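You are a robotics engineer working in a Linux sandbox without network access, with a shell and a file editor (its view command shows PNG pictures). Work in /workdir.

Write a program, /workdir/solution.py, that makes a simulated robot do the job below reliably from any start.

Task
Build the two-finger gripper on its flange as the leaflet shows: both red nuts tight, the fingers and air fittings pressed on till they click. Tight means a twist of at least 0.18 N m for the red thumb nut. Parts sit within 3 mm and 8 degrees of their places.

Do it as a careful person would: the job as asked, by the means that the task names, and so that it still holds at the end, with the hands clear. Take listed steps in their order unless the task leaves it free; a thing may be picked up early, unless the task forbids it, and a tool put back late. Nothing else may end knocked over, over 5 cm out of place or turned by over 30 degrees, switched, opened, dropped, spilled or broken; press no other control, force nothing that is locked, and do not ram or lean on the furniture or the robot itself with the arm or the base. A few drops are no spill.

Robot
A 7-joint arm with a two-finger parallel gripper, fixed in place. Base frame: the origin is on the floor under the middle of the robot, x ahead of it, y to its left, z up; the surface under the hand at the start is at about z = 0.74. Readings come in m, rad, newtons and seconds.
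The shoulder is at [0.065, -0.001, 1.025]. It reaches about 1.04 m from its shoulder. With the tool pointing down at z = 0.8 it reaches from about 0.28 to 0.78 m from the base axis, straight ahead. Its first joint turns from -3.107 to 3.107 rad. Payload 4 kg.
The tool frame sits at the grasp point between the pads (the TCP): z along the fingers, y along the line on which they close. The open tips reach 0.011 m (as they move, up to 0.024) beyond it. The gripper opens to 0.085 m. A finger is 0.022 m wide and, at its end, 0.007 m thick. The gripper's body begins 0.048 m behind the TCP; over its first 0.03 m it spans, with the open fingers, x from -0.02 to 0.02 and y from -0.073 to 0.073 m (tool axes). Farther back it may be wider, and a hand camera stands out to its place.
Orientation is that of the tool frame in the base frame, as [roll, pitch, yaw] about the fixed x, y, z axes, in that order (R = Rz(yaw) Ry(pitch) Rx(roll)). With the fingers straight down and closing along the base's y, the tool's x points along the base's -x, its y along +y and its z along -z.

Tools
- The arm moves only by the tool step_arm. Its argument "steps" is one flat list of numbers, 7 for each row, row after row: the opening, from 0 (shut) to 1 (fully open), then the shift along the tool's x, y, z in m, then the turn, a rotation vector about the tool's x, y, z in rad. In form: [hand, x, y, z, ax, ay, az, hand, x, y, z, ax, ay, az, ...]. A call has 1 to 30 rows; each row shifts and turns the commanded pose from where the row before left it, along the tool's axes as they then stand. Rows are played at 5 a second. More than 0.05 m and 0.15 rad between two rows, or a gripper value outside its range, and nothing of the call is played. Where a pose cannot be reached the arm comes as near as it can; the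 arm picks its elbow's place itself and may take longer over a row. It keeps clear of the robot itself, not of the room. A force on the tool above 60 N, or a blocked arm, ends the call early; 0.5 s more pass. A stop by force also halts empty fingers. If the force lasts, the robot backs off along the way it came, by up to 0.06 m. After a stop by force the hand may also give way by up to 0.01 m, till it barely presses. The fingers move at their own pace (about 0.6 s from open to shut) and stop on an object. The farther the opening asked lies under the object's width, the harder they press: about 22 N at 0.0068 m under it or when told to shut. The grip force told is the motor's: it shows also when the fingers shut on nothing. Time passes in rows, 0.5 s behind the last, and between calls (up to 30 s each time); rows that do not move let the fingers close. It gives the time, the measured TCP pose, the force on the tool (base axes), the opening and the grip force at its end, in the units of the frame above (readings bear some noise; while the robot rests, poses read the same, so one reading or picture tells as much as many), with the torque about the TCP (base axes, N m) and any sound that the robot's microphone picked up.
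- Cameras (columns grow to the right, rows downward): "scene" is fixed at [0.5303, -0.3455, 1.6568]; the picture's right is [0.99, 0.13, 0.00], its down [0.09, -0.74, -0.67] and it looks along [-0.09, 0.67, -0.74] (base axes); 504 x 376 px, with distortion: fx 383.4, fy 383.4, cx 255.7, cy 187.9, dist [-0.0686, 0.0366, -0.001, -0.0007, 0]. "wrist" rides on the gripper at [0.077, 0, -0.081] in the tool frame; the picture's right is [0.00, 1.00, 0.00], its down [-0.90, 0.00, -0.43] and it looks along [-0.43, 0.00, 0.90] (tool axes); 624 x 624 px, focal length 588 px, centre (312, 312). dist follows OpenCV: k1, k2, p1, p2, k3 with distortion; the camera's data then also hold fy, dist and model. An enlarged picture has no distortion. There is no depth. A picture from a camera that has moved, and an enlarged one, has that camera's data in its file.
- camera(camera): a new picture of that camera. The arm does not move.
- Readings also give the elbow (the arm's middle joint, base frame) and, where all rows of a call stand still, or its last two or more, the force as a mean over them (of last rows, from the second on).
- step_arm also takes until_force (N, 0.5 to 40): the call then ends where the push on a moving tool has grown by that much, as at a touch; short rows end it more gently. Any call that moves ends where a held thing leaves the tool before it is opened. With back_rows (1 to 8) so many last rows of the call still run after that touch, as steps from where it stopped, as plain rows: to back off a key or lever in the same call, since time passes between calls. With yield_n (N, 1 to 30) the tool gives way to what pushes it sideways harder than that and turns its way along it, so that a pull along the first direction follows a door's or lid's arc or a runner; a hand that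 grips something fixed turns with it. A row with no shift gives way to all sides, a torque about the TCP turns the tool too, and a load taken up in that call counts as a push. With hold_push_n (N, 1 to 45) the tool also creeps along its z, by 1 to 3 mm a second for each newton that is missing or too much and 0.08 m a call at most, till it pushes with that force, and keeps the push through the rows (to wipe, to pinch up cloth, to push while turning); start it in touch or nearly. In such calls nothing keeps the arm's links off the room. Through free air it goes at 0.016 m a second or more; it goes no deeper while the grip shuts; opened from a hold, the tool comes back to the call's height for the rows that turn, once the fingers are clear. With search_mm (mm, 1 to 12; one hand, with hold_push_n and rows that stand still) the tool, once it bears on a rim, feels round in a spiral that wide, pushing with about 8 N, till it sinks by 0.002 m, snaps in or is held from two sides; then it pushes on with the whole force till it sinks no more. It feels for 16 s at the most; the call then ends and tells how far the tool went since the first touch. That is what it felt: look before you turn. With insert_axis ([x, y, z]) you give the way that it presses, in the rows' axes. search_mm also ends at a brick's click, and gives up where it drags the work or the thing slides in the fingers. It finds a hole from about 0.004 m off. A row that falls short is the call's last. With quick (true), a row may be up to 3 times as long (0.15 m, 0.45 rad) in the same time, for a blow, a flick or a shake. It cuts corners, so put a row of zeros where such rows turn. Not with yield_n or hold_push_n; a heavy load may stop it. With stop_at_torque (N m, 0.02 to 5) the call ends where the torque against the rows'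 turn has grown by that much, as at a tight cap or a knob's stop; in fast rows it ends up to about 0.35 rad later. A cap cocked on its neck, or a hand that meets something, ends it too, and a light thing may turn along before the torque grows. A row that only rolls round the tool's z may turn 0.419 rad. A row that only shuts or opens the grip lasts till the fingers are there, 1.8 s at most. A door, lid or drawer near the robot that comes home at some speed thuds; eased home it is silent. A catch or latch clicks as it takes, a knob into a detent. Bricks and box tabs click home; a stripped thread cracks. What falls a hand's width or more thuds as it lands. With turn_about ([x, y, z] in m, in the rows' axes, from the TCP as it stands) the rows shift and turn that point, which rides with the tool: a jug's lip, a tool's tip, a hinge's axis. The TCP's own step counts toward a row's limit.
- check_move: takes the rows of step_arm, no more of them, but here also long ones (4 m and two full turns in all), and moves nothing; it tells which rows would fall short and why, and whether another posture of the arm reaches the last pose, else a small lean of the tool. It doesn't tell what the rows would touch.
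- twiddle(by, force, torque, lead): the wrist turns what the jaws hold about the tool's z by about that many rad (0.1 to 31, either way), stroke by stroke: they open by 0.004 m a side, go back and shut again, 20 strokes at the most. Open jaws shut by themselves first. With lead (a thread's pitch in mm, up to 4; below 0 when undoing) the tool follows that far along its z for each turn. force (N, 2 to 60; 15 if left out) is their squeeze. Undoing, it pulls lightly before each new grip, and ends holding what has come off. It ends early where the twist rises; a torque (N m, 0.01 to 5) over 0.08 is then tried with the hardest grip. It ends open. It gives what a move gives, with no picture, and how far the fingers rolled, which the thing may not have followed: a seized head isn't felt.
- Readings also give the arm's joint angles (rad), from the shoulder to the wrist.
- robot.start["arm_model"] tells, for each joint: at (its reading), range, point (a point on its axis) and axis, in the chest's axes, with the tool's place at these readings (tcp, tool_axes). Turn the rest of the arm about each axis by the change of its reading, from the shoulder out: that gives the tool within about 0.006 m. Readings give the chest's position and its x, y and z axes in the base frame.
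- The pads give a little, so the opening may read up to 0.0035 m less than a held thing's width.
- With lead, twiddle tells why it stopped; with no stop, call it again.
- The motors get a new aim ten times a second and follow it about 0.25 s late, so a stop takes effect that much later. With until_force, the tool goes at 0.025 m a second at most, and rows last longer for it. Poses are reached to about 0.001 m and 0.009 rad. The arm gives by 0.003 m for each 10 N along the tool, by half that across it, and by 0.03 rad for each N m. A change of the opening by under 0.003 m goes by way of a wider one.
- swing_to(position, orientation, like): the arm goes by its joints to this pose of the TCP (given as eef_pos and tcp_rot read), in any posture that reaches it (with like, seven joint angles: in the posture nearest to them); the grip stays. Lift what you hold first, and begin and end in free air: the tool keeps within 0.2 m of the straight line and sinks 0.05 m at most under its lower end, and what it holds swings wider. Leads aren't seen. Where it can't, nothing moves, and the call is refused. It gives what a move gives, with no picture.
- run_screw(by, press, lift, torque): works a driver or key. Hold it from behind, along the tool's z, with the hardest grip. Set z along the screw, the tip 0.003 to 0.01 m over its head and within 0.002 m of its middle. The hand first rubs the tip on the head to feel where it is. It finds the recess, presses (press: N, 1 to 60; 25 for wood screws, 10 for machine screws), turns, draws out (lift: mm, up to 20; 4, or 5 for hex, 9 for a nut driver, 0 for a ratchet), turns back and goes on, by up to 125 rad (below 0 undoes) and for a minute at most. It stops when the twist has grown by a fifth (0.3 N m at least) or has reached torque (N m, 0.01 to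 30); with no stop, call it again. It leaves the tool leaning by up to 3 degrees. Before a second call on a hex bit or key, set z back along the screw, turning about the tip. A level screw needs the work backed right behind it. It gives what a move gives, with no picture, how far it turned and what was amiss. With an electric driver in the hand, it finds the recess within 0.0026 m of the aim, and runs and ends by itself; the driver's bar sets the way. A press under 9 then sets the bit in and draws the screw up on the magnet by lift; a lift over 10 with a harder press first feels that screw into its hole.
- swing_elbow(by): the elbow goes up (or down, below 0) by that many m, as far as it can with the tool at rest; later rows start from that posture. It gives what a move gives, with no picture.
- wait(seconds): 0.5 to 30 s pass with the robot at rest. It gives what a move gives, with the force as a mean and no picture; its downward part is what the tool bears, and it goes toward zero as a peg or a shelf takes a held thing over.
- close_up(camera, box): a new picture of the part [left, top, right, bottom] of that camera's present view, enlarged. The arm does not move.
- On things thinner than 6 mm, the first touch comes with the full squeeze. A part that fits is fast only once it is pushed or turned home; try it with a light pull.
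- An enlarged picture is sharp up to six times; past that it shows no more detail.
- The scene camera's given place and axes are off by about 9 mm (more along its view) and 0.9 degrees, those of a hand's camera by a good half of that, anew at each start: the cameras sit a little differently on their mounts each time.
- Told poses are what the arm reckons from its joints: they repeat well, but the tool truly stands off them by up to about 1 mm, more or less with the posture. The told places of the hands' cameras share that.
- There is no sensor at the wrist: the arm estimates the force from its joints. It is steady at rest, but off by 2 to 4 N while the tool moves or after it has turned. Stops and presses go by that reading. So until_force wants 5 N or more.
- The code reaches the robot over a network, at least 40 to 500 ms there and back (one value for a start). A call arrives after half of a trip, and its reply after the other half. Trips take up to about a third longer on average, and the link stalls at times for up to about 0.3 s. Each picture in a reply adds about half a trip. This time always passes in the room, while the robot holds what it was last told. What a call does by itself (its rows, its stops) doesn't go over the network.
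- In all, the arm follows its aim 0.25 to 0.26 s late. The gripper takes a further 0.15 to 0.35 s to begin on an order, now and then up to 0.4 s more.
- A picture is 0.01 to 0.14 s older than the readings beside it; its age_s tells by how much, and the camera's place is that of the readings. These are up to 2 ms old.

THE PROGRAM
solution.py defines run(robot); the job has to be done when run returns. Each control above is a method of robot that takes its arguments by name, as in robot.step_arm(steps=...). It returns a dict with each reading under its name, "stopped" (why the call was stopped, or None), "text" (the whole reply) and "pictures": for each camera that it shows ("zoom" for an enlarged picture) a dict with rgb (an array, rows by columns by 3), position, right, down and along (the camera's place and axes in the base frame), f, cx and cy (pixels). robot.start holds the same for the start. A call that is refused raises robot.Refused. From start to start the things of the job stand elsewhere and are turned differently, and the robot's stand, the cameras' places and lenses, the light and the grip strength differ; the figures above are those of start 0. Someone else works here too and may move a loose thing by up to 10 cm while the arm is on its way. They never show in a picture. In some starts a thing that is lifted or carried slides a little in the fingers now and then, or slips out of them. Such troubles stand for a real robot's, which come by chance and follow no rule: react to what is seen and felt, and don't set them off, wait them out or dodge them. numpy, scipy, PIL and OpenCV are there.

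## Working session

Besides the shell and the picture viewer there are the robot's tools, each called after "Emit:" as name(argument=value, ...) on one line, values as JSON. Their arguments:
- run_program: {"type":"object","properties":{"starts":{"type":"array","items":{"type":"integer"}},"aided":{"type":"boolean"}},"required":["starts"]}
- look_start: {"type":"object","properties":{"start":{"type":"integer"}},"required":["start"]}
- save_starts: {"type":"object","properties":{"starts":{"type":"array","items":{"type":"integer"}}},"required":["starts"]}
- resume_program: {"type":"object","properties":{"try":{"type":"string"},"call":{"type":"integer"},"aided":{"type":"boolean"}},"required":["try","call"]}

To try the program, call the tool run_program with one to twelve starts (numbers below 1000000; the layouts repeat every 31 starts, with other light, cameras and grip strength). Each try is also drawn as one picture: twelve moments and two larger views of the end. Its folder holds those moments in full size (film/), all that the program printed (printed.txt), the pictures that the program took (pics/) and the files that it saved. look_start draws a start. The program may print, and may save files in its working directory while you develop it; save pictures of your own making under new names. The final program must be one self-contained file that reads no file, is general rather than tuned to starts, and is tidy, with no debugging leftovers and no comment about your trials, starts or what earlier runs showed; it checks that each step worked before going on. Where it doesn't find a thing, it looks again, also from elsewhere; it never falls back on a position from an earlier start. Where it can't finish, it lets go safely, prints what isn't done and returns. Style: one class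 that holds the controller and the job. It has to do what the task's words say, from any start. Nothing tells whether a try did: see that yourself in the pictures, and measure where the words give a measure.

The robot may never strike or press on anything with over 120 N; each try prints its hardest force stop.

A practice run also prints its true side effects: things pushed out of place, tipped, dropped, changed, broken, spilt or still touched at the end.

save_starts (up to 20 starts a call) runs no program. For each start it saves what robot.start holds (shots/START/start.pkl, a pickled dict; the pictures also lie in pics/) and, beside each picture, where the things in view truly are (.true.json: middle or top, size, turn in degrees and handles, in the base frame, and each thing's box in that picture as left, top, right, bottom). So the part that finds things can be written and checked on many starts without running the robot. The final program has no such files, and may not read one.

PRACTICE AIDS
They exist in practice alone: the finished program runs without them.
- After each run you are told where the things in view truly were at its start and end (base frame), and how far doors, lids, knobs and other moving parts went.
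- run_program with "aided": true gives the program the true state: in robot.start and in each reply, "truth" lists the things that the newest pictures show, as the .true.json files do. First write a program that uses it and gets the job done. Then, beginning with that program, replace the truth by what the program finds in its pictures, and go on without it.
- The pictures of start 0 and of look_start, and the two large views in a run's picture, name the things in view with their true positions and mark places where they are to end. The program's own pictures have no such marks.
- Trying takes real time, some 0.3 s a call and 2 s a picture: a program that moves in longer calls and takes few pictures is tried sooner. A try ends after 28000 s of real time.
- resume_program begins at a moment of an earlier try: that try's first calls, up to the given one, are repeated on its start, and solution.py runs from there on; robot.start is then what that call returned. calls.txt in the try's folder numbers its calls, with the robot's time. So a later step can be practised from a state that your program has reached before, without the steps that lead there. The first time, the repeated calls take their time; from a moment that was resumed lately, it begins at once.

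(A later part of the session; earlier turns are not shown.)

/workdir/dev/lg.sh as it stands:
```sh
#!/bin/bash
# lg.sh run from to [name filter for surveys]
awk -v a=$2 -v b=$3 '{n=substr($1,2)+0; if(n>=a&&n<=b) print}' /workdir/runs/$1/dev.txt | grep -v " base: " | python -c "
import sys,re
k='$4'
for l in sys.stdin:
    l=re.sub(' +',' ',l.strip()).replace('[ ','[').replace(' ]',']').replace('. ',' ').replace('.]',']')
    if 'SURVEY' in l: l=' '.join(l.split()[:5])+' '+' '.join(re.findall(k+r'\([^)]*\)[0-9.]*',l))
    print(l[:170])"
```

Emit:
run_program(starts=[32,34,39,40,42,45,66,69])

```text
start 32: the program ran to its end; ended at 2408 s after 1006 calls; force stops 0; side effects: none; picture: runs/032_start32/film.png
truly, at the start (base frame, m): gripper housing middle [0.165, 0.577, 0.749], turned -64.0 degrees; brass pinion middle [0.648, 0.087, 0.746], turned -7.0 degrees; gripper cover middle [0.612, 0.291, 0.744], turned -59.0 degrees; toothed rack middle [0.321, 0.231, 0.755], turned -58.0 degrees; dowel pin middle [0.253, 0.473, 0.75], turned -91.0 degrees; finger tip middle [0.593, 0.099, 0.749], turned 35.0 degrees; toothed rack middle [0.336, 0.56, 0.755], turned 169.0 degrees; dowel pin middle [0.03, 0.435, 0.75], turned -21.0 degrees; finger tip middle [0.451, 0.064, 0.749], turned 164.0 degrees; jaw sensor middle [0.296, 0.495, 0.757], turned 140.0 degrees; snap-on finger middle [0.366, 0.129, 0.764], turned 144.0 degrees; red thumb nut middle [0.439, 0.182, 0.747], turned 74.0 degrees; air fitting middle [0.227, 0.308, 0.754], turned -102.0 degrees; snap-on finger middle [0.496, 0.13, 0.764], turned 69.0 degrees; red thumb nut middle [0.512, 0.427, 0.747], turned -96.0 degrees; air fitting middle [0.095, 0.404, 0.754], turned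 153.0 degrees
truly, at the end (base frame, m): gripper housing middle [0.356, 0.356, 0.765], turned -45.0 degrees; gripper cover middle [0.366, 0.366, 0.778], turned 135.0 degrees; toothed rack middle [0.351, 0.357, 0.777], turned 135.0 degrees; dowel pin middle [0.336, 0.395, 0.772], turned -140.0 degrees; finger tip middle [0.348, 0.383, 0.83], turned 136.0 degrees; toothed rack middle [0.381, 0.374, 0.777], turned -44.0 degrees; finger tip middle [0.383, 0.347, 0.83], turned -134.0 degrees; jaw sensor middle [0.336, 0.335, 0.779], turned 121.0 degrees; snap-on finger middle [0.342, 0.377, 0.807], turned 135.0 degrees; red thumb nut middle [0.414, 0.317, 0.789], turned 50.0 degrees; air fitting middle [0.311, 0.359, 0.781], turned -105.0 degrees; snap-on finger middle [0.39, 0.354, 0.807], turned -44.0 degrees; red thumb nut middle [0.317, 0.414, 0.789], turned 5.0 degrees; air fitting middle [0.359, 0.311, 0.781], turned 136.0 degrees; parts block middle [0.115, 0.447, 0.747], turned -45.0 degrees; gripper leaflet middle [0.552, 0.596, 0.873], turned -44.0 degrees
{5: 'assembly', 6: 'assembly', 9: 'assembly', 10: 'carry', 12: 'carry'}
miss rack 12.1; Step 6, dowel: forced drop assembly
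Step 6, dowel: it slipped out of the fingers
Step 7, cover: forced drop assembly
Step 9, nut: stopped in row 10: the held thing left the tool; the commanded pose is now the measured one
Step 10, finger: forced drop assembly
Step 11, finger: forced drop carry
Step 13, tip: the fingers did not close on it
Step 13, tip: forced drop carry
END t 2407.7 calls 1006 built 16

start 34: the program ran to its end; ended at 1913 s after 820 calls; force stops 0; side effects: none; picture: runs/032_start34/film.png
truly, at the start (base frame, m): gripper housing middle [0.385, 0.607, 0.749], turned -164.0 degrees; brass pinion middle [0.368, 0.447, 0.746], turned 50.0 degrees; gripper cover middle [0.643, 0.026, 0.744], turned -60.0 degrees; toothed rack middle [0.531, 0.554, 0.755], turned -116.0 degrees; dowel pin middle [0.421, 0.316, 0.75], turned 160.0 degrees; finger tip middle [0.673, 0.425, 0.749], turned 17.0 degrees; toothed rack middle [0.313, 0.494, 0.755], turned -76.0 degrees; dowel pin middle [0.355, 0.331, 0.75], turned -76.0 degrees; finger tip middle [0.75, 0.193, 0.749], turned -148.0 degrees; jaw sensor middle [0.453, 0.171, 0.757], turned -42.0 degrees; snap-on finger middle [0.551, 0.489, 0.764], turned 43.0 degrees; red thumb nut middle [0.504, 0.227, 0.747], turned -73.0 degrees; air fitting middle [0.364, 0.256, 0.754], turned 128.0 degrees; snap-on finger middle [0.749, 0.049, 0.764], turned -143.0 degrees; red thumb nut middle [0.685, 0.362, 0.747], turned -97.0 degrees; air fitting middle [0.241, 0.548, 0.754], turned 82.0 degrees
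truly, at the end (base frame, m): gripper housing middle [0.497, 0.357, 0.765], turned -45.0 degrees; gripper cover middle [0.507, 0.366, 0.778], turned 135.0 degrees; toothed rack middle [0.522, 0.375, 0.777], turned -45.0 degrees; dowel pin middle [0.477, 0.396, 0.772], turned -179.0 degrees; finger tip middle [0.524, 0.349, 0.83], turned 45.0 degrees; toothed rack middle [0.491, 0.359, 0.777], turned 135.0 degrees; dowel pin middle [0.537, 0.336, 0.772], turned -88.0 degrees; finger tip middle [0.489, 0.385, 0.83], turned 135.0 degrees; jaw sensor middle [0.477, 0.336, 0.779], turned -27.0 degrees; snap-on finger middle [0.482, 0.378, 0.807], turned 135.0 degrees; red thumb nut middle [0.459, 0.414, 0.789], turned -147.0 degrees; air fitting middle [0.452, 0.36, 0.781], turned 135.0 degrees; snap-on finger middle [0.531, 0.355, 0.807], turned -45.0 degrees; red thumb nut middle [0.555, 0.317, 0.789], turned -173.0 degrees; air fitting middle [0.5, 0.312, 0.781], turned 74.0 degrees; parts block middle [0.256, 0.447, 0.747], turned -45.0 degrees
{3: 'carry', 6: 'carry', 7: 'assembly', 8: 'assembly', 11: 'assembly'}
Step 4, rack: forced drop carry
Step 7, cover: forced drop carry
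Step 8, nut: forced drop assembly
Step 9, nut: forced drop assembly
Step 12, tip: forced drop assembly
END t 1912.5 calls 820 built 16

start 39: the program ran to its end; ended at 1580 s after 700 calls; force stops 0; side effects: none; picture: runs/032_start39/film.png
truly, at the start (base frame, m): gripper housing middle [0.249, 0.627, 0.749], turned -123.0 degrees; brass pinion middle [0.459, 0.127, 0.746], turned -169.0 degrees; gripper cover middle [0.735, 0.272, 0.744], turned 37.0 degrees; toothed rack middle [0.505, 0.438, 0.755], turned 178.0 degrees; dowel pin middle [0.244, 0.345, 0.75], turned -139.0 degrees; finger tip middle [0.641, 0.401, 0.749], turned 96.0 degrees; toothed rack middle [0.456, 0.529, 0.755], turned 22.0 degrees; dowel pin middle [0.27, 0.376, 0.75], turned 125.0 degrees; finger tip middle [0.288, 0.324, 0.749], turned -68.0 degrees; jaw sensor middle [0.334, 0.511, 0.757], turned -32.0 degrees; snap-on finger middle [0.43, 0.236, 0.764], turned 176.0 degrees; red thumb nut middle [0.567, 0.224, 0.747], turned -178.0 degrees; air fitting middle [0.186, 0.375, 0.754], turned -128.0 degrees; snap-on finger middle [0.586, 0.476, 0.764], turned 61.0 degrees; red thumb nut middle [0.611, 0.063, 0.747], turned -52.0 degrees; air fitting middle [0.338, 0.273, 0.754], turned 5.0 degrees
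truly, at the end (base frame, m): gripper housing middle [0.391, 0.392, 0.765], turned -45.0 degrees; gripper cover middle [0.401, 0.401, 0.778], turned -45.0 degrees; toothed rack middle [0.384, 0.394, 0.777], turned 135.0 degrees; dowel pin middle [0.371, 0.431, 0.772], turned -151.0 degrees; finger tip middle [0.382, 0.42, 0.83], turned 135.0 degrees; toothed rack middle [0.418, 0.409, 0.777], turned -45.0 degrees; dowel pin middle [0.431, 0.371, 0.772], turned 105.0 degrees; finger tip middle [0.42, 0.383, 0.83], turned -45.0 degrees; jaw sensor middle [0.37, 0.371, 0.779], turned -49.0 degrees; snap-on finger middle [0.426, 0.389, 0.807], turned -45.0 degrees; red thumb nut middle [0.449, 0.353, 0.789], turned -173.0 degrees; air fitting middle [0.346, 0.395, 0.781], turned -165.0 degrees; snap-on finger middle [0.376, 0.414, 0.807], turned 135.0 degrees; red thumb nut middle [0.353, 0.449, 0.789], turned -39.0 degrees; air fitting middle [0.394, 0.347, 0.781], turned 15.0 degrees; parts block middle [0.15, 0.482, 0.747], turned -45.0 degrees
{5: 'carry', 6: 'carry', 9: 'assembly', 11: 'assembly', 12: 'assembly'}
miss rack 12.0; Step 6, dowel: forced drop carry
Step 7, cover: forced drop carry
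Step 10, finger: forced drop assembly
Step 12, tip: forced drop assembly
Step 13, tip: forced drop assembly
END t 1579.8 calls 700 built 16

start 40: the program ran to its end; ended at 1489 s after 716 calls; force stops 0; side effects: none; picture: runs/032_start40/film.png
truly, at the start (base frame, m): gripper housing middle [0.379, 0.49, 0.749], turned 53.0 degrees; brass pinion middle [0.663, 0.272, 0.746], turned -162.0 degrees; gripper cover middle [0.718, 0.097, 0.744], turned -106.0 degrees; toothed rack middle [0.267, 0.551, 0.755], turned -112.0 degrees; dowel pin middle [0.171, 0.388, 0.75], turned 53.0 degrees; finger tip middle [0.463, 0.196, 0.749], turned 83.0 degrees; toothed rack middle [0.543, 0.412, 0.755], turned -42.0 degrees; dowel pin middle [0.247, 0.498, 0.75], turned -128.0 degrees; finger tip middle [0.555, 0.045, 0.749], turned 172.0 degrees; jaw sensor middle [0.365, 0.327, 0.757], turned -72.0 degrees; snap-on finger middle [0.394, 0.251, 0.764], turned 80.0 degrees; red thumb nut middle [0.603, 0.253, 0.747], turned -175.0 degrees; air fitting middle [0.364, 0.677, 0.754], turned 130.0 degrees; snap-on finger middle [0.477, 0.111, 0.764], turned -17.0 degrees; red thumb nut middle [0.591, 0.348, 0.747], turned 90.0 degrees; air fitting middle [0.389, 0.181, 0.754], turned -111.0 degrees
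truly, at the end (base frame, m): gripper housing middle [0.463, 0.321, 0.765], turned -45.0 degrees; gripper cover middle [0.472, 0.331, 0.778], turned -45.0 degrees; toothed rack middle [0.488, 0.339, 0.777], turned -45.0 degrees; dowel pin middle [0.502, 0.301, 0.772], turned 21.0 degrees; finger tip middle [0.454, 0.349, 0.83], turned -45.0 degrees; toothed rack middle [0.456, 0.323, 0.777], turned 134.0 degrees; finger tip middle [0.49, 0.313, 0.83], turned -135.0 degrees; jaw sensor middle [0.365, 0.327, 0.757], turned -72.0 degrees; snap-on finger middle [0.448, 0.342, 0.807], turned 135.0 degrees; red thumb nut middle [0.52, 0.282, 0.789], turned 160.0 degrees; air fitting middle [0.364, 0.677, 0.754], turned 130.0 degrees; snap-on finger middle [0.497, 0.32, 0.807], turned -45.0 degrees; red thumb nut middle [0.424, 0.378, 0.789], turned 79.0 degrees; air fitting middle [0.482, 0.251, 0.763], turned -58.0 degrees; parts block middle [0.221, 0.412, 0.747], turned -45.0 degrees; gripper leaflet middle [0.657, 0.564, 0.873], turned -44.0 degrees
{6: 'assembly', 12: 'assembly', 13: 'assembly', 14: 'carry', 15: 'assembly'}
Step 2, pinion: it slipped out of the fingers
Step 2, pinion: stopped in row 4: the held thing left the tool; the commanded pose is now the measured one
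Step 7, cover: forced drop assembly
Step 13, tip: forced drop assembly
Step 14, fitting: forced drop assembly
Step 14, fitting: the fingers cannot get at it
Step 14, fitting: the fingers cannot get at it
Step 14, fitting: the fingers cannot get at it
Stopped: the fitting could not be fitted. Parts not fitted: fitting, fitting, sensor.
END t 1488.9 calls 716 built 13

start 42: the program ran to its end; ended at 1802 s after 963 calls; force stops 0; side effects: none; picture: runs/032_start42/film.png
truly, at the start (base frame, m): gripper housing middle [0.446, 0.574, 0.749], turned 55.0 degrees; brass pinion middle [0.786, 0.337, 0.746], turned -139.0 degrees; gripper cover middle [0.85, 0.235, 0.744], turned -24.0 degrees; toothed rack middle [0.432, 0.277, 0.755], turned -122.0 degrees; dowel pin middle [0.289, 0.368, 0.75], turned -82.0 degrees; finger tip middle [0.551, 0.218, 0.749], turned 15.0 degrees; toothed rack middle [0.496, 0.263, 0.755], turned 13.0 degrees; dowel pin middle [0.297, 0.551, 0.75], turned 20.0 degrees; finger tip middle [0.697, 0.293, 0.749], turned 0.0 degrees; jaw sensor middle [0.227, 0.469, 0.757], turned 130.0 degrees; snap-on finger middle [0.611, 0.205, 0.764], turned 142.0 degrees; red thumb nut middle [0.766, 0.149, 0.747], turned 85.0 degrees; air fitting middle [0.649, 0.468, 0.754], turned 79.0 degrees; snap-on finger middle [0.679, 0.206, 0.764], turned 18.0 degrees; red thumb nut middle [0.588, 0.067, 0.747], turned 31.0 degrees; air fitting middle [0.501, 0.448, 0.754], turned -111.0 degrees
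truly, at the end (base frame, m): gripper housing middle [0.568, 0.356, 0.765], turned -45.0 degrees; gripper cover middle [0.578, 0.366, 0.778], turned 135.0 degrees; toothed rack middle [0.563, 0.356, 0.777], turned 135.0 degrees; dowel pin middle [0.548, 0.395, 0.772], turned 64.0 degrees; finger tip middle [0.596, 0.347, 0.83], turned 46.0 degrees; toothed rack middle [0.593, 0.374, 0.777], turned -45.0 degrees; dowel pin middle [0.608, 0.336, 0.772], turned 8.0 degrees; finger tip middle [0.561, 0.383, 0.83], turned -135.0 degrees; jaw sensor middle [0.227, 0.469, 0.757], turned 130.0 degrees; snap-on finger middle [0.554, 0.376, 0.807], turned 136.0 degrees; red thumb nut middle [0.53, 0.414, 0.789], turned 87.0 degrees; air fitting middle [0.572, 0.311, 0.781], turned 30.0 degrees; snap-on finger middle [0.602, 0.354, 0.807], turned -44.0 degrees; red thumb nut middle [0.626, 0.317, 0.789], turned 13.0 degrees; air fitting middle [0.501, 0.448, 0.754], turned -111.0 degrees; parts block middle [0.327, 0.447, 0.747], turned -45.0 degrees
{1: 'assembly', 4: 'carry', 6: 'assembly', 12: 'carry', 13: 'assembly'}
Step 2, pinion: forced drop assembly
miss rack 11.4; miss rack 10.5; miss rack 11.9; miss rack 10.9; Step 5, dowel: forced drop carry
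Step 7, cover: forced drop assembly
Step 13, tip: forced drop carry
Step 14, fitting: forced drop assembly
Step 14, fitting: it does not sit in its place
Step 14, fitting: it does not sit in its place
Step 14, fitting: it does not sit in its place
Stopped: the fitting could not be fitted. Parts not fitted: fitting, fitting, sensor.
END t 1802.3 calls 963 built 13

start 45: the program ran to its end; ended at 2086 s after 931 calls; force stops 0; side effects: none; picture: runs/032_start45/film.png
truly, at the start (base frame, m): gripper housing middle [0.282, 0.666, 0.749], turned 53.0 degrees; brass pinion middle [0.365, 0.283, 0.746], turned 24.0 degrees; gripper cover middle [0.624, 0.286, 0.744], turned -29.0 degrees; toothed rack middle [0.444, 0.531, 0.755], turned 124.0 degrees; finger tip middle [0.573, 0.133, 0.749], turned 33.0 degrees; toothed rack middle [0.28, 0.514, 0.755], turned -23.0 degrees; finger tip middle [0.422, 0.21, 0.749], turned -33.0 degrees; jaw sensor middle [0.477, 0.483, 0.757], turned -178.0 degrees; snap-on finger middle [0.513, 0.177, 0.764], turned -99.0 degrees; red thumb nut middle [0.554, 0.007, 0.747], turned -127.0 degrees; air fitting middle [0.131, 0.392, 0.754], turned 36.0 degrees; snap-on finger middle [0.354, 0.216, 0.764], turned -122.0 degrees; red thumb nut middle [0.481, 0.274, 0.747], turned 98.0 degrees; air fitting middle [0.155, 0.602, 0.754], turned -150.0 degrees; parts block middle [0.15, 0.482, 0.747], turned -45.0 degrees
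truly, at the end (base frame, m): gripper housing middle [0.391, 0.392, 0.765], turned -45.0 degrees; gripper cover middle [0.401, 0.401, 0.778], turned -45.0 degrees; toothed rack middle [0.417, 0.408, 0.777], turned -45.0 degrees; dowel pin middle [0.371, 0.431, 0.772], turned 56.0 degrees; finger tip middle [0.42, 0.382, 0.83], turned 45.0 degrees; toothed rack middle [0.384, 0.394, 0.777], turned 134.0 degrees; dowel pin middle [0.43, 0.371, 0.772], turned -115.0 degrees; finger tip middle [0.382, 0.421, 0.83], turned -135.0 degrees; jaw sensor middle [0.37, 0.371, 0.779], turned 172.0 degrees; snap-on finger middle [0.426, 0.389, 0.807], turned -45.0 degrees; red thumb nut middle [0.449, 0.353, 0.789], turned -114.0 degrees; air fitting middle [0.394, 0.347, 0.781], turned -2.0 degrees; snap-on finger middle [0.376, 0.414, 0.807], turned 135.0 degrees; red thumb nut middle [0.353, 0.449, 0.789], turned -108.0 degrees; air fitting middle [0.346, 0.395, 0.781], turned -165.0 degrees; gripper leaflet middle [0.635, 0.568, 0.873], turned -47.0 degrees
Step 1, housing: it is not where it was seen
{6: 'assembly', 7: 'assembly', 10: 'carry', 12: 'carry', 13: 'assembly'}
Step 1, housing: it slipped out of the fingers
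miss rack 10.6; miss rack 11.6; Step 7, cover: forced drop assembly
Step 8, nut: forced drop assembly
Step 11, finger: forced drop carry
Step 13, tip: forced drop carry
Step 14, fitting: forced drop assembly
Not seen in place at the end: fitting.
END t 2085.8 calls 931 built 16

start 66: the program ran to its end; ended at 1970 s after 927 calls; force stops 0; side effects: none; picture: runs/032_start66/film.png
truly, at the start (base frame, m): gripper housing middle [0.647, 0.273, 0.749], turned 5.0 degrees; brass pinion middle [0.487, -0.253, 0.746], turned -117.0 degrees; gripper cover middle [0.609, -0.196, 0.744], turned -170.0 degrees; toothed rack middle [0.497, -0.085, 0.755], turned -151.0 degrees; dowel pin middle [0.452, 0.222, 0.75], turned -179.0 degrees; finger tip middle [0.656, -0.372, 0.749], turned -14.0 degrees; toothed rack middle [0.584, 0.401, 0.755], turned -123.0 degrees; dowel pin middle [0.523, 0.15, 0.75], turned 134.0 degrees; finger tip middle [0.663, -0.3, 0.749], turned -120.0 degrees; jaw sensor middle [0.437, -0.074, 0.757], turned 12.0 degrees; snap-on finger middle [0.578, -0.099, 0.764], turned 22.0 degrees; red thumb nut middle [0.495, -0.022, 0.747], turned 108.0 degrees; air fitting middle [0.475, 0.117, 0.754], turned 41.0 degrees; snap-on finger middle [0.675, -0.088, 0.764], turned 85.0 degrees; red thumb nut middle [0.493, 0.065, 0.747], turned 167.0 degrees; air fitting middle [0.773, 0.355, 0.754], turned -93.0 degrees
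truly, at the end (base frame, m): gripper housing middle [0.603, 0.05, 0.765], turned -90.0 degrees; gripper cover middle [0.617, 0.05, 0.778], turned 90.0 degrees; toothed rack middle [0.601, 0.055, 0.777], turned 90.0 degrees; dowel pin middle [0.617, 0.092, 0.772], turned -176.0 degrees; finger tip middle [0.617, 0.025, 0.83], turned -89.0 degrees; toothed rack middle [0.634, 0.046, 0.777], turned -89.0 degrees; dowel pin middle [0.617, 0.008, 0.772], turned 109.0 degrees; finger tip middle [0.618, 0.075, 0.83], turned 1.0 degrees; jaw sensor middle [0.574, 0.05, 0.779], turned 15.0 degrees; snap-on finger middle [0.608, 0.075, 0.807], turned 90.0 degrees; red thumb nut middle [0.617, 0.118, 0.789], turned 90.0 degrees; air fitting middle [0.574, 0.084, 0.781], turned -30.0 degrees; snap-on finger middle [0.627, 0.026, 0.807], turned -89.0 degrees; red thumb nut middle [0.617, -0.018, 0.789], turned 137.0 degrees; air fitting middle [0.574, 0.016, 0.781], turned -90.0 degrees; parts block middle [0.497, 0.285, 0.747], turned -90.0 degrees
Step 1, housing: it slipped out of the fingers
Step 1, housing: the fingers met something on their way down
{2: 'assembly', 3: 'assembly', 6: 'carry', 11: 'assembly', 13: 'carry'}
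Step 3, rack: forced drop assembly
Step 4, rack: forced drop assembly
Step 7, cover: forced drop carry
Step 11, finger: it was not found
Step 12, tip: forced drop assembly
Step 14, fitting: forced drop carry
END t 1969.5 calls 927 built 16

start 69: the program ran to its end; ended at 438 s after 223 calls; force stops 0; side effects: none; picture: runs/032_start69/film.png
truly, at the start (base frame, m): gripper housing middle [0.272, 0.599, 0.749], turned -29.0 degrees; brass pinion middle [0.491, 0.52, 0.746], turned 50.0 degrees; gripper cover middle [0.655, 0.245, 0.744], turned -54.0 degrees; toothed rack middle [0.273, 0.359, 0.755], turned -72.0 degrees; dowel pin middle [0.262, 0.307, 0.75], turned -131.0 degrees; finger tip middle [0.42, 0.184, 0.749], turned 4.0 degrees; toothed rack middle [0.156, 0.566, 0.755], turned 140.0 degrees; dowel pin middle [0.009, 0.532, 0.75], turned 14.0 degrees; finger tip middle [0.508, 0.144, 0.749], turned 115.0 degrees; jaw sensor middle [0.221, 0.334, 0.757], turned 146.0 degrees; snap-on finger middle [0.567, 0.343, 0.764], turned 159.0 degrees; red thumb nut middle [0.552, 0.178, 0.747], turned 114.0 degrees; air fitting middle [0.345, 0.675, 0.754], turned -77.0 degrees; snap-on finger middle [0.482, 0.223, 0.764], turned -49.0 degrees; red thumb nut middle [0.358, 0.264, 0.747], turned -153.0 degrees; air fitting middle [0.443, 0.487, 0.754], turned 55.0 degrees
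truly, at the end (base frame, m): gripper housing middle [0.427, 0.456, 0.762], turned -46.0 degrees; brass pinion middle [0.491, 0.521, 0.746], turned 49.0 degrees; gripper cover middle [0.655, 0.245, 0.744], turned -54.0 degrees; toothed rack middle [0.273, 0.359, 0.755], turned -72.0 degrees; dowel pin middle [0.262, 0.307, 0.75], turned -131.0 degrees; finger tip middle [0.42, 0.184, 0.749], turned 4.0 degrees; toothed rack middle [0.156, 0.566, 0.755], turned 140.0 degrees; dowel pin middle [0.009, 0.532, 0.75], turned 14.0 degrees; finger tip middle [0.508, 0.144, 0.749], turned 115.0 degrees; jaw sensor middle [0.221, 0.334, 0.757], turned 146.0 degrees; snap-on finger middle [0.567, 0.343, 0.764], turned 159.0 degrees; red thumb nut middle [0.552, 0.178, 0.747], turned 114.0 degrees; air fitting middle [0.345, 0.675, 0.754], turned -77.0 degrees; snap-on finger middle [0.482, 0.223, 0.764], turned -49.0 degrees; red thumb nut middle [0.358, 0.264, 0.747], turned -153.0 degrees; air fitting middle [0.465, 0.505, 0.747], turned 131.0 degrees
{0: 'assembly', 10: 'assembly', 11: 'assembly', 13: 'assembly', 15: 'carry'}
Step 1, housing: forced drop assembly
Step 1, housing: the fingers cannot get at it
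Step 1, housing: the fingers cannot get at it
Step 1, housing: the fingers cannot get at it
Stopped: the housing could not be fitted. Parts not fitted: housing, pinion, rack, rack, dowel, dowel, cover, nut, nut, finger, finger, tip, tip, fitting, fitting, sensor.
END t 438.3 calls 223 built 0
```

```bash
cd /workdir/runs; f(){ n=$(grep "FORCED DROP $2" $1/dev.txt | head -1 | sed 's/#//; s/ .*//'); echo "=== $1"; /workdir/dev/lg.sh $1 $n $((n+$3)) $2 | grep -v guess | cut -c1-150; }; f 032_start40 fitting 60; f 032_start42 fitting 150; f 032_start45 fitting 90; f 032_start69 housing 60; echo; /workdir/dev/lg.sh 032_start45 30 175 housing | cut -c1-150;  echo; /workdir/dev/lg.sh 032_start66 30 150 housing | cut -c1-150
```

```text
=== 032_start40
#560 FORCED DROP fitting assembly [495 262 887]
#562 RECOVER
#594 FIND PROPPED faint []
#603 propped fitting: score 0.80 n 468 d [-2.16 -1.27 -17.21] [108.2 28.3 -109.5]
#612 confirm fitting: score 0.85 n 446 d [0.16 0.25 -0.7] [1.8 0.3 0.1]
#612 SURVEY 1 cpu 16 fitting(364,677)0.82 fitting(494,259 up0.0 PROPPED z762)
#612 PLAN fitting none [494 259 762]
#612 RECOVER
=== 032_start42
#699 FORCED DROP fitting assembly [558 321 888]
#701 RECOVER
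#733 FIND PROPPED faint [[1012 59 754]]
#742 propped fitting: score 0.82 n 346 d [0.05 1.58 -8.03] [0 0.4 -11.6]
#751 confirm fitting: score 0.79 n 319 d [0.12 0.09 -0.17] [0 -0.5 -0.1]
#751 SURVEY 1 cpu 14 fitting(501,447)0.79 fitting(559,321 PROPPED z774)
#751 PLAN fitting t 1514.6 at [559 321 774] up 1.00 cost 2.4/2.5 gap 25.5 pt (0, 0, 15.5) lean 0/0 roll 33/-2 PARK
#756 picked gap 15.3 force 29.8
#761 held fitting: score 0.88 n 696 d [-0.32 0 0.06] [-0.3 -0.2 2.2]
#765 PLAN fitting t 1541.2 at [668 208 740] up 1.00 cost 0.1/18.4 gap 25.5 pt (0, 0, 15.5) lean 0/0 roll 28/2
#769 loose fitting[(0.92,608),(0.92,608),(0.92,608)]: score 0.92 n 608 d [0.01 0.2 0.01] [-0 -0 -11.2]
#769 PLAN fitting t 1546.4 at [668 209 740] up 1.00 cost 0.1/18.3 gap 25.5 pt (0, 0, 15.5) lean 0/0 roll 16/2
#773 loose fitting[(0.92,670),(0.93,670),(0.92,670)]: score 0.92 n 670 d [0.15 0.08 -0.02] [0 0 -0.1]
#776 picked gap 14.1 force 30.1
#781 held fitting: score 0.72 n 672 d [0.16 -0 0.04] [-0.4 -0.3 -0.5]
#783 INSERT fitting aside spiral height 5.93 clicked False shift [0 0] off [0.07 -0.49] F [0.0, 0.4, 0.4]
#784 t 1568.5 heard snap stop stopped in row 2: it sank and bears again, or is held from two sides; the commanded pose is now the measured one gap 14.
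#784 INSERT fitting aside [0 0] height -0.57 clicked True shift [0 0] off [0.09 -0.56] F [0.7, 0.7, 1.1]
#789 built fitting: score 0.95 n 654 d [0.01 -0.27 -0.11] [0 0.1 13.8]
#793 built fitting: score 0.93 n 428 d [0 -0.4 -0.09] [-0.2 0.4 13.7]
#797 built fitting: score 0.89 n 474 d [-0.09 -0.39 -0.08] [0.1 -0.3 13.6]
#801 built fitting: score 0.94 n 464 d [-0.18 -0.32 -0.24] [0.6 0.1 13.6]
#801 RECOVER
#833 FIND PROPPED faint [[1070 5 754]
#842 propped fitting: score 0.84 n 306 d [0.43 0.85 -24.36] [-0.4 -0 55.7]
=== 032_start45
[865 142 748]]
#775 FORCED DROP fitting assembly [381 367 887]
#777 RECOVER
#809 FIND PROPPED faint []
#818 propped fitting: score 0.82 n 335 d [-1.37 1.85 -15.63] [0.2 -0.2 -16.5]
#827 confirm fitting: score 0.83 n 328 d [-0.11 0.08 -0.1] [-0.1 0.2 2.6]
#827 SURVEY 1 cpu 14 fitting(155,602)0.81 fitting(381,367 PROPPED z774)
#827 PLAN fitting t 1921.0 at [381 367 774] up 1.00 cost 3.0/6.0 gap 25.5 pt (0, 0, 15.5) lean 15/15 roll 2/6 PARK
#832 picked gap 16.1 force 31.3
#837 held fitting: score 0.88 n 590 d [-0.15 -0.01 0.09] [-0.1 -0.3 1.1]
#841 PLAN fitting t 1951.6 at [405 563 740] up 1.00 cost 0.1/16.2 gap 25.5 pt (0, 0, 15.5) lean 0/0 roll 21/19
#845 loose fitting[(0.94,652),(0.94,652),(0.94,652)]: score 0.94 n 652 d [1.59 0.87 0.01] [-0 -0 -0.1]
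#848 picked gap 13.9 force 31.5
#853 held fitting: score 0.74 n 514 d [1.27 -0.06 -0.16] [-0.1 -1.3 -0.2]
#855 INSERT fitting aside spiral height 6.27 clicked False shift [0 0] off [-0.22 -0.15] F [-0.8, -1.8, 0.0]
#856 t 1979.4 heard snap stop stopped in row 2: it sank and bears again, or is held from two sides; the commanded pose is now the measured one gap 13.
#856 INSERT fitting aside [0 0] height -0.63 clicked True shift [0 0] off [-0.62 -0.3] F [-0.2, -1.4, 1.5]
#861 built fitting: score 0.95 n 574 d [-0.09 -0.3 -0.17] [-0.2 -0 -16.4]
#865 built fitting: score 0.84 n 510 d [-0.05 -0.14 0.55] [-0.5 0.3 -9.3]
=== 032_start69
#57 FORCED DROP housing assembly [372 412 834]
#59 RECOVER
#92 FIND PROPPED faint []
#101 propped housing: score 0.90 n 554 d [-2.91 62.24 -20.32] [-16.7 6.9 -45.6]
#110 confirm housing: score 0.91 n 571 d [0.21 0.19 -0.39] [0 -0.2 -0]
#110 SURVEY 1 cpu 97 housing(434,462 up1.0 PROPPED z750)
#113 PLAN housing none [434 462 750]
#113 RECOVER

#43 SURVEY 0 cpu 11 housing(272,673)0.96
#46 PLAN housing t 78.4 at [272 673 740] up 1.00 cost 0.1/0.5 gap 42.5 pt (0, -39.7, 14) lean 0/0 roll -12/-90
#50 guess housing[0.14, 0.13, 0.14, 0.06]: score 0.14 n 189 d [-21.87 -5.72 -0] [0 0 4.5]
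#50 RECOVER
#82 SURVEY 1 cpu 14 housing(232,715 up-1.0)0.97
#85 PLAN housing none [232 715 758]
#89 guess housing[0.99, 0.97, 0.99, 0.99]: score 0.99 n 59 d [-0.46 -0.02 0.03] [0 0 0]
#89 loose housing[(1.0,223),(0.98,689),(1.0,223),(1.0,223)]: score 0.98 n 689 d [-0.46 -0.02 0.02] [-154.3 92.6 -0]
#89 PLAN housing t 158.0 at [232 715 740] up 1.00 cost 3.1/6.5 gap 42.5 pt (0, -39.7, 14) lean 15/15 roll -10/-90
#92 guess housing[0.96, 0.96, 0.98, 0.96]: score 0.98 n 62 d [0.59 -0.19 0.03] [154.2 -92.8 -0]
#92 loose housing[(0.96,620),(0.96,602),(0.99,227),(0.96,620)]: score 0.96 n 620 d [0.54 -0.23 0.03] [-0 0 -0.1]
#95 picked gap 32.4 force 31.4
#100 held housing: score 0.93 n 412 d [0.4 -0.05 -0.26] [0 0.2 -0.1]
#101 RECOVER
#133 FIND PROPPED faint []
#142 propped housing: score 0.99 n 205 d [52.26 6.6 -12.11] [68.1 163.8 -2.8]
#151 confirm housing: score 0.87 n 602 d [0.01 0.05 0.47] [-0.2 -0.1 0]
#151 SURVEY 2 cpu 103 housing(401,400 PROPPED z762)
#154 PLAN housing t 305.4 at [401 400 762] up 1.00 cost 1.1/1.8 gap 42.5 pt (0, -39.7, 14) lean 1/3 roll 90/-8 PARK
#159 picked gap 32.4 force 32.1
#163 held housing: score 0.93 n 403 d [-0.05 0.09 -0.03] [0.1 0.3 -0]
#167 PLAN housing t 336.6 at [306 646 740] up 1.00 cost 0.0/0.4 gap 42.5 pt (0, -39.7, 14) lean 0/0 roll -8/90
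#169 guess housing[0.85, 0.85, 0.87, 0.84]: score 0.87 n 71 d [0.87 0.62 0.03] [155.7 -90.4 -0]
#169 loose housing[(0.94,628),(0.94,628),(0.98,227),(0.94,628)]: score 0.94 n 628 d [0.84 0.6 0.05] [-0 -0 -0.3]
#172 picked gap 32.4 force 31.5

#43 SURVEY 0 cpu 11 housing(646,287)0.94
#46 PLAN housing t 72.5 at [646 287 740] up 1.00 cost 0.1/0.5 gap 42.5 pt (0, -39.7, 14) lean 0/0 roll -15/-95
#49 guess housing[0.9, 0.9, 0.94, 0.9]: score 0.94 n 87 d [-0.09 0.14 -0.03] [17.3 -179.2 0]
#49 loose housing[(0.96,646),(0.96,646),(0.99,257),(0.96,646)]: score 0.96 n 646 d [-0.01 0.15 0] [0 -0 -0]
#52 picked gap 32.4 force 41.8
#53 RECOVER
#85 SURVEY 1 cpu 15 housing(646,285)0.95
#88 PLAN housing t 144.6 at [646 285 740] up 1.00 cost 0.7/1.1 gap 42.5 pt (0, -39.7, 14) lean 0/0 roll 164/85
#91 guess housing[0.92, 0.92, 0.93, 0.92]: score 0.93 n 81 d [0.31 0.09 0.01] [-16.3 179.2 0]
#91 loose housing[(0.94,624),(0.94,624),(0.97,262),(0.94,624)]: score 0.94 n 624 d [0.31 0.08 0.03] [-0 -0 0]
#93 RECOVER
#125 SURVEY 2 cpu 16 housing(731,255)0.96
#128 PLAN housing t 222.8 at [731 255 740] up 1.00 cost 0.0/0.5 gap 42.5 pt (0, -39.7, 14) lean 0/0 roll -9/-95
#131 guess housing[0.94, 0.94, 0.94, 0.94]: score 0.94 n 179 d [0 0.03 -0.01] [-0 0 -0]
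#131 loose housing[(0.95,599),(0.95,599),(0.98,263),(0.95,599)]: score 0.95 n 599 d [0.01 0.01 -0.01] [-0 0 -0]
#134 picked gap 32.4 force 41.1
#138 held housing: score 0.96 n 429 d [0.09 0.03 -0.35] [-0.3 -0.1 -0.2]
#141 INSERT housing aside [0 0] height -0.08 clicked False shift [0 0] off [0.46 -0.09] F [0.0, 0.8, -3.3]
#145 built housing: score 0.95 n 609 d [-0.02 0.01 -0.07] [-0.1 0.1 0]
#145 PLAN pinion t 258.0 at [487 -252 740] up 1.00 cost 0.1/11.9 gap 36.5 pt (0, 0, 10.5) lean 0/0 roll -15/-20
#148 guess pinion[0.95, 0.95, 0.48, 0.94]: score 0.95 n 163 d [-0.11 -0.11 0] [0 -0 0.1]
#149 loose pinion[(0.88,1130),(0.87,1130),(0.87,1130)]: score 0.88 n 1130 d [-0.18 -0.09 -0.01] [0 -0 -0]
```

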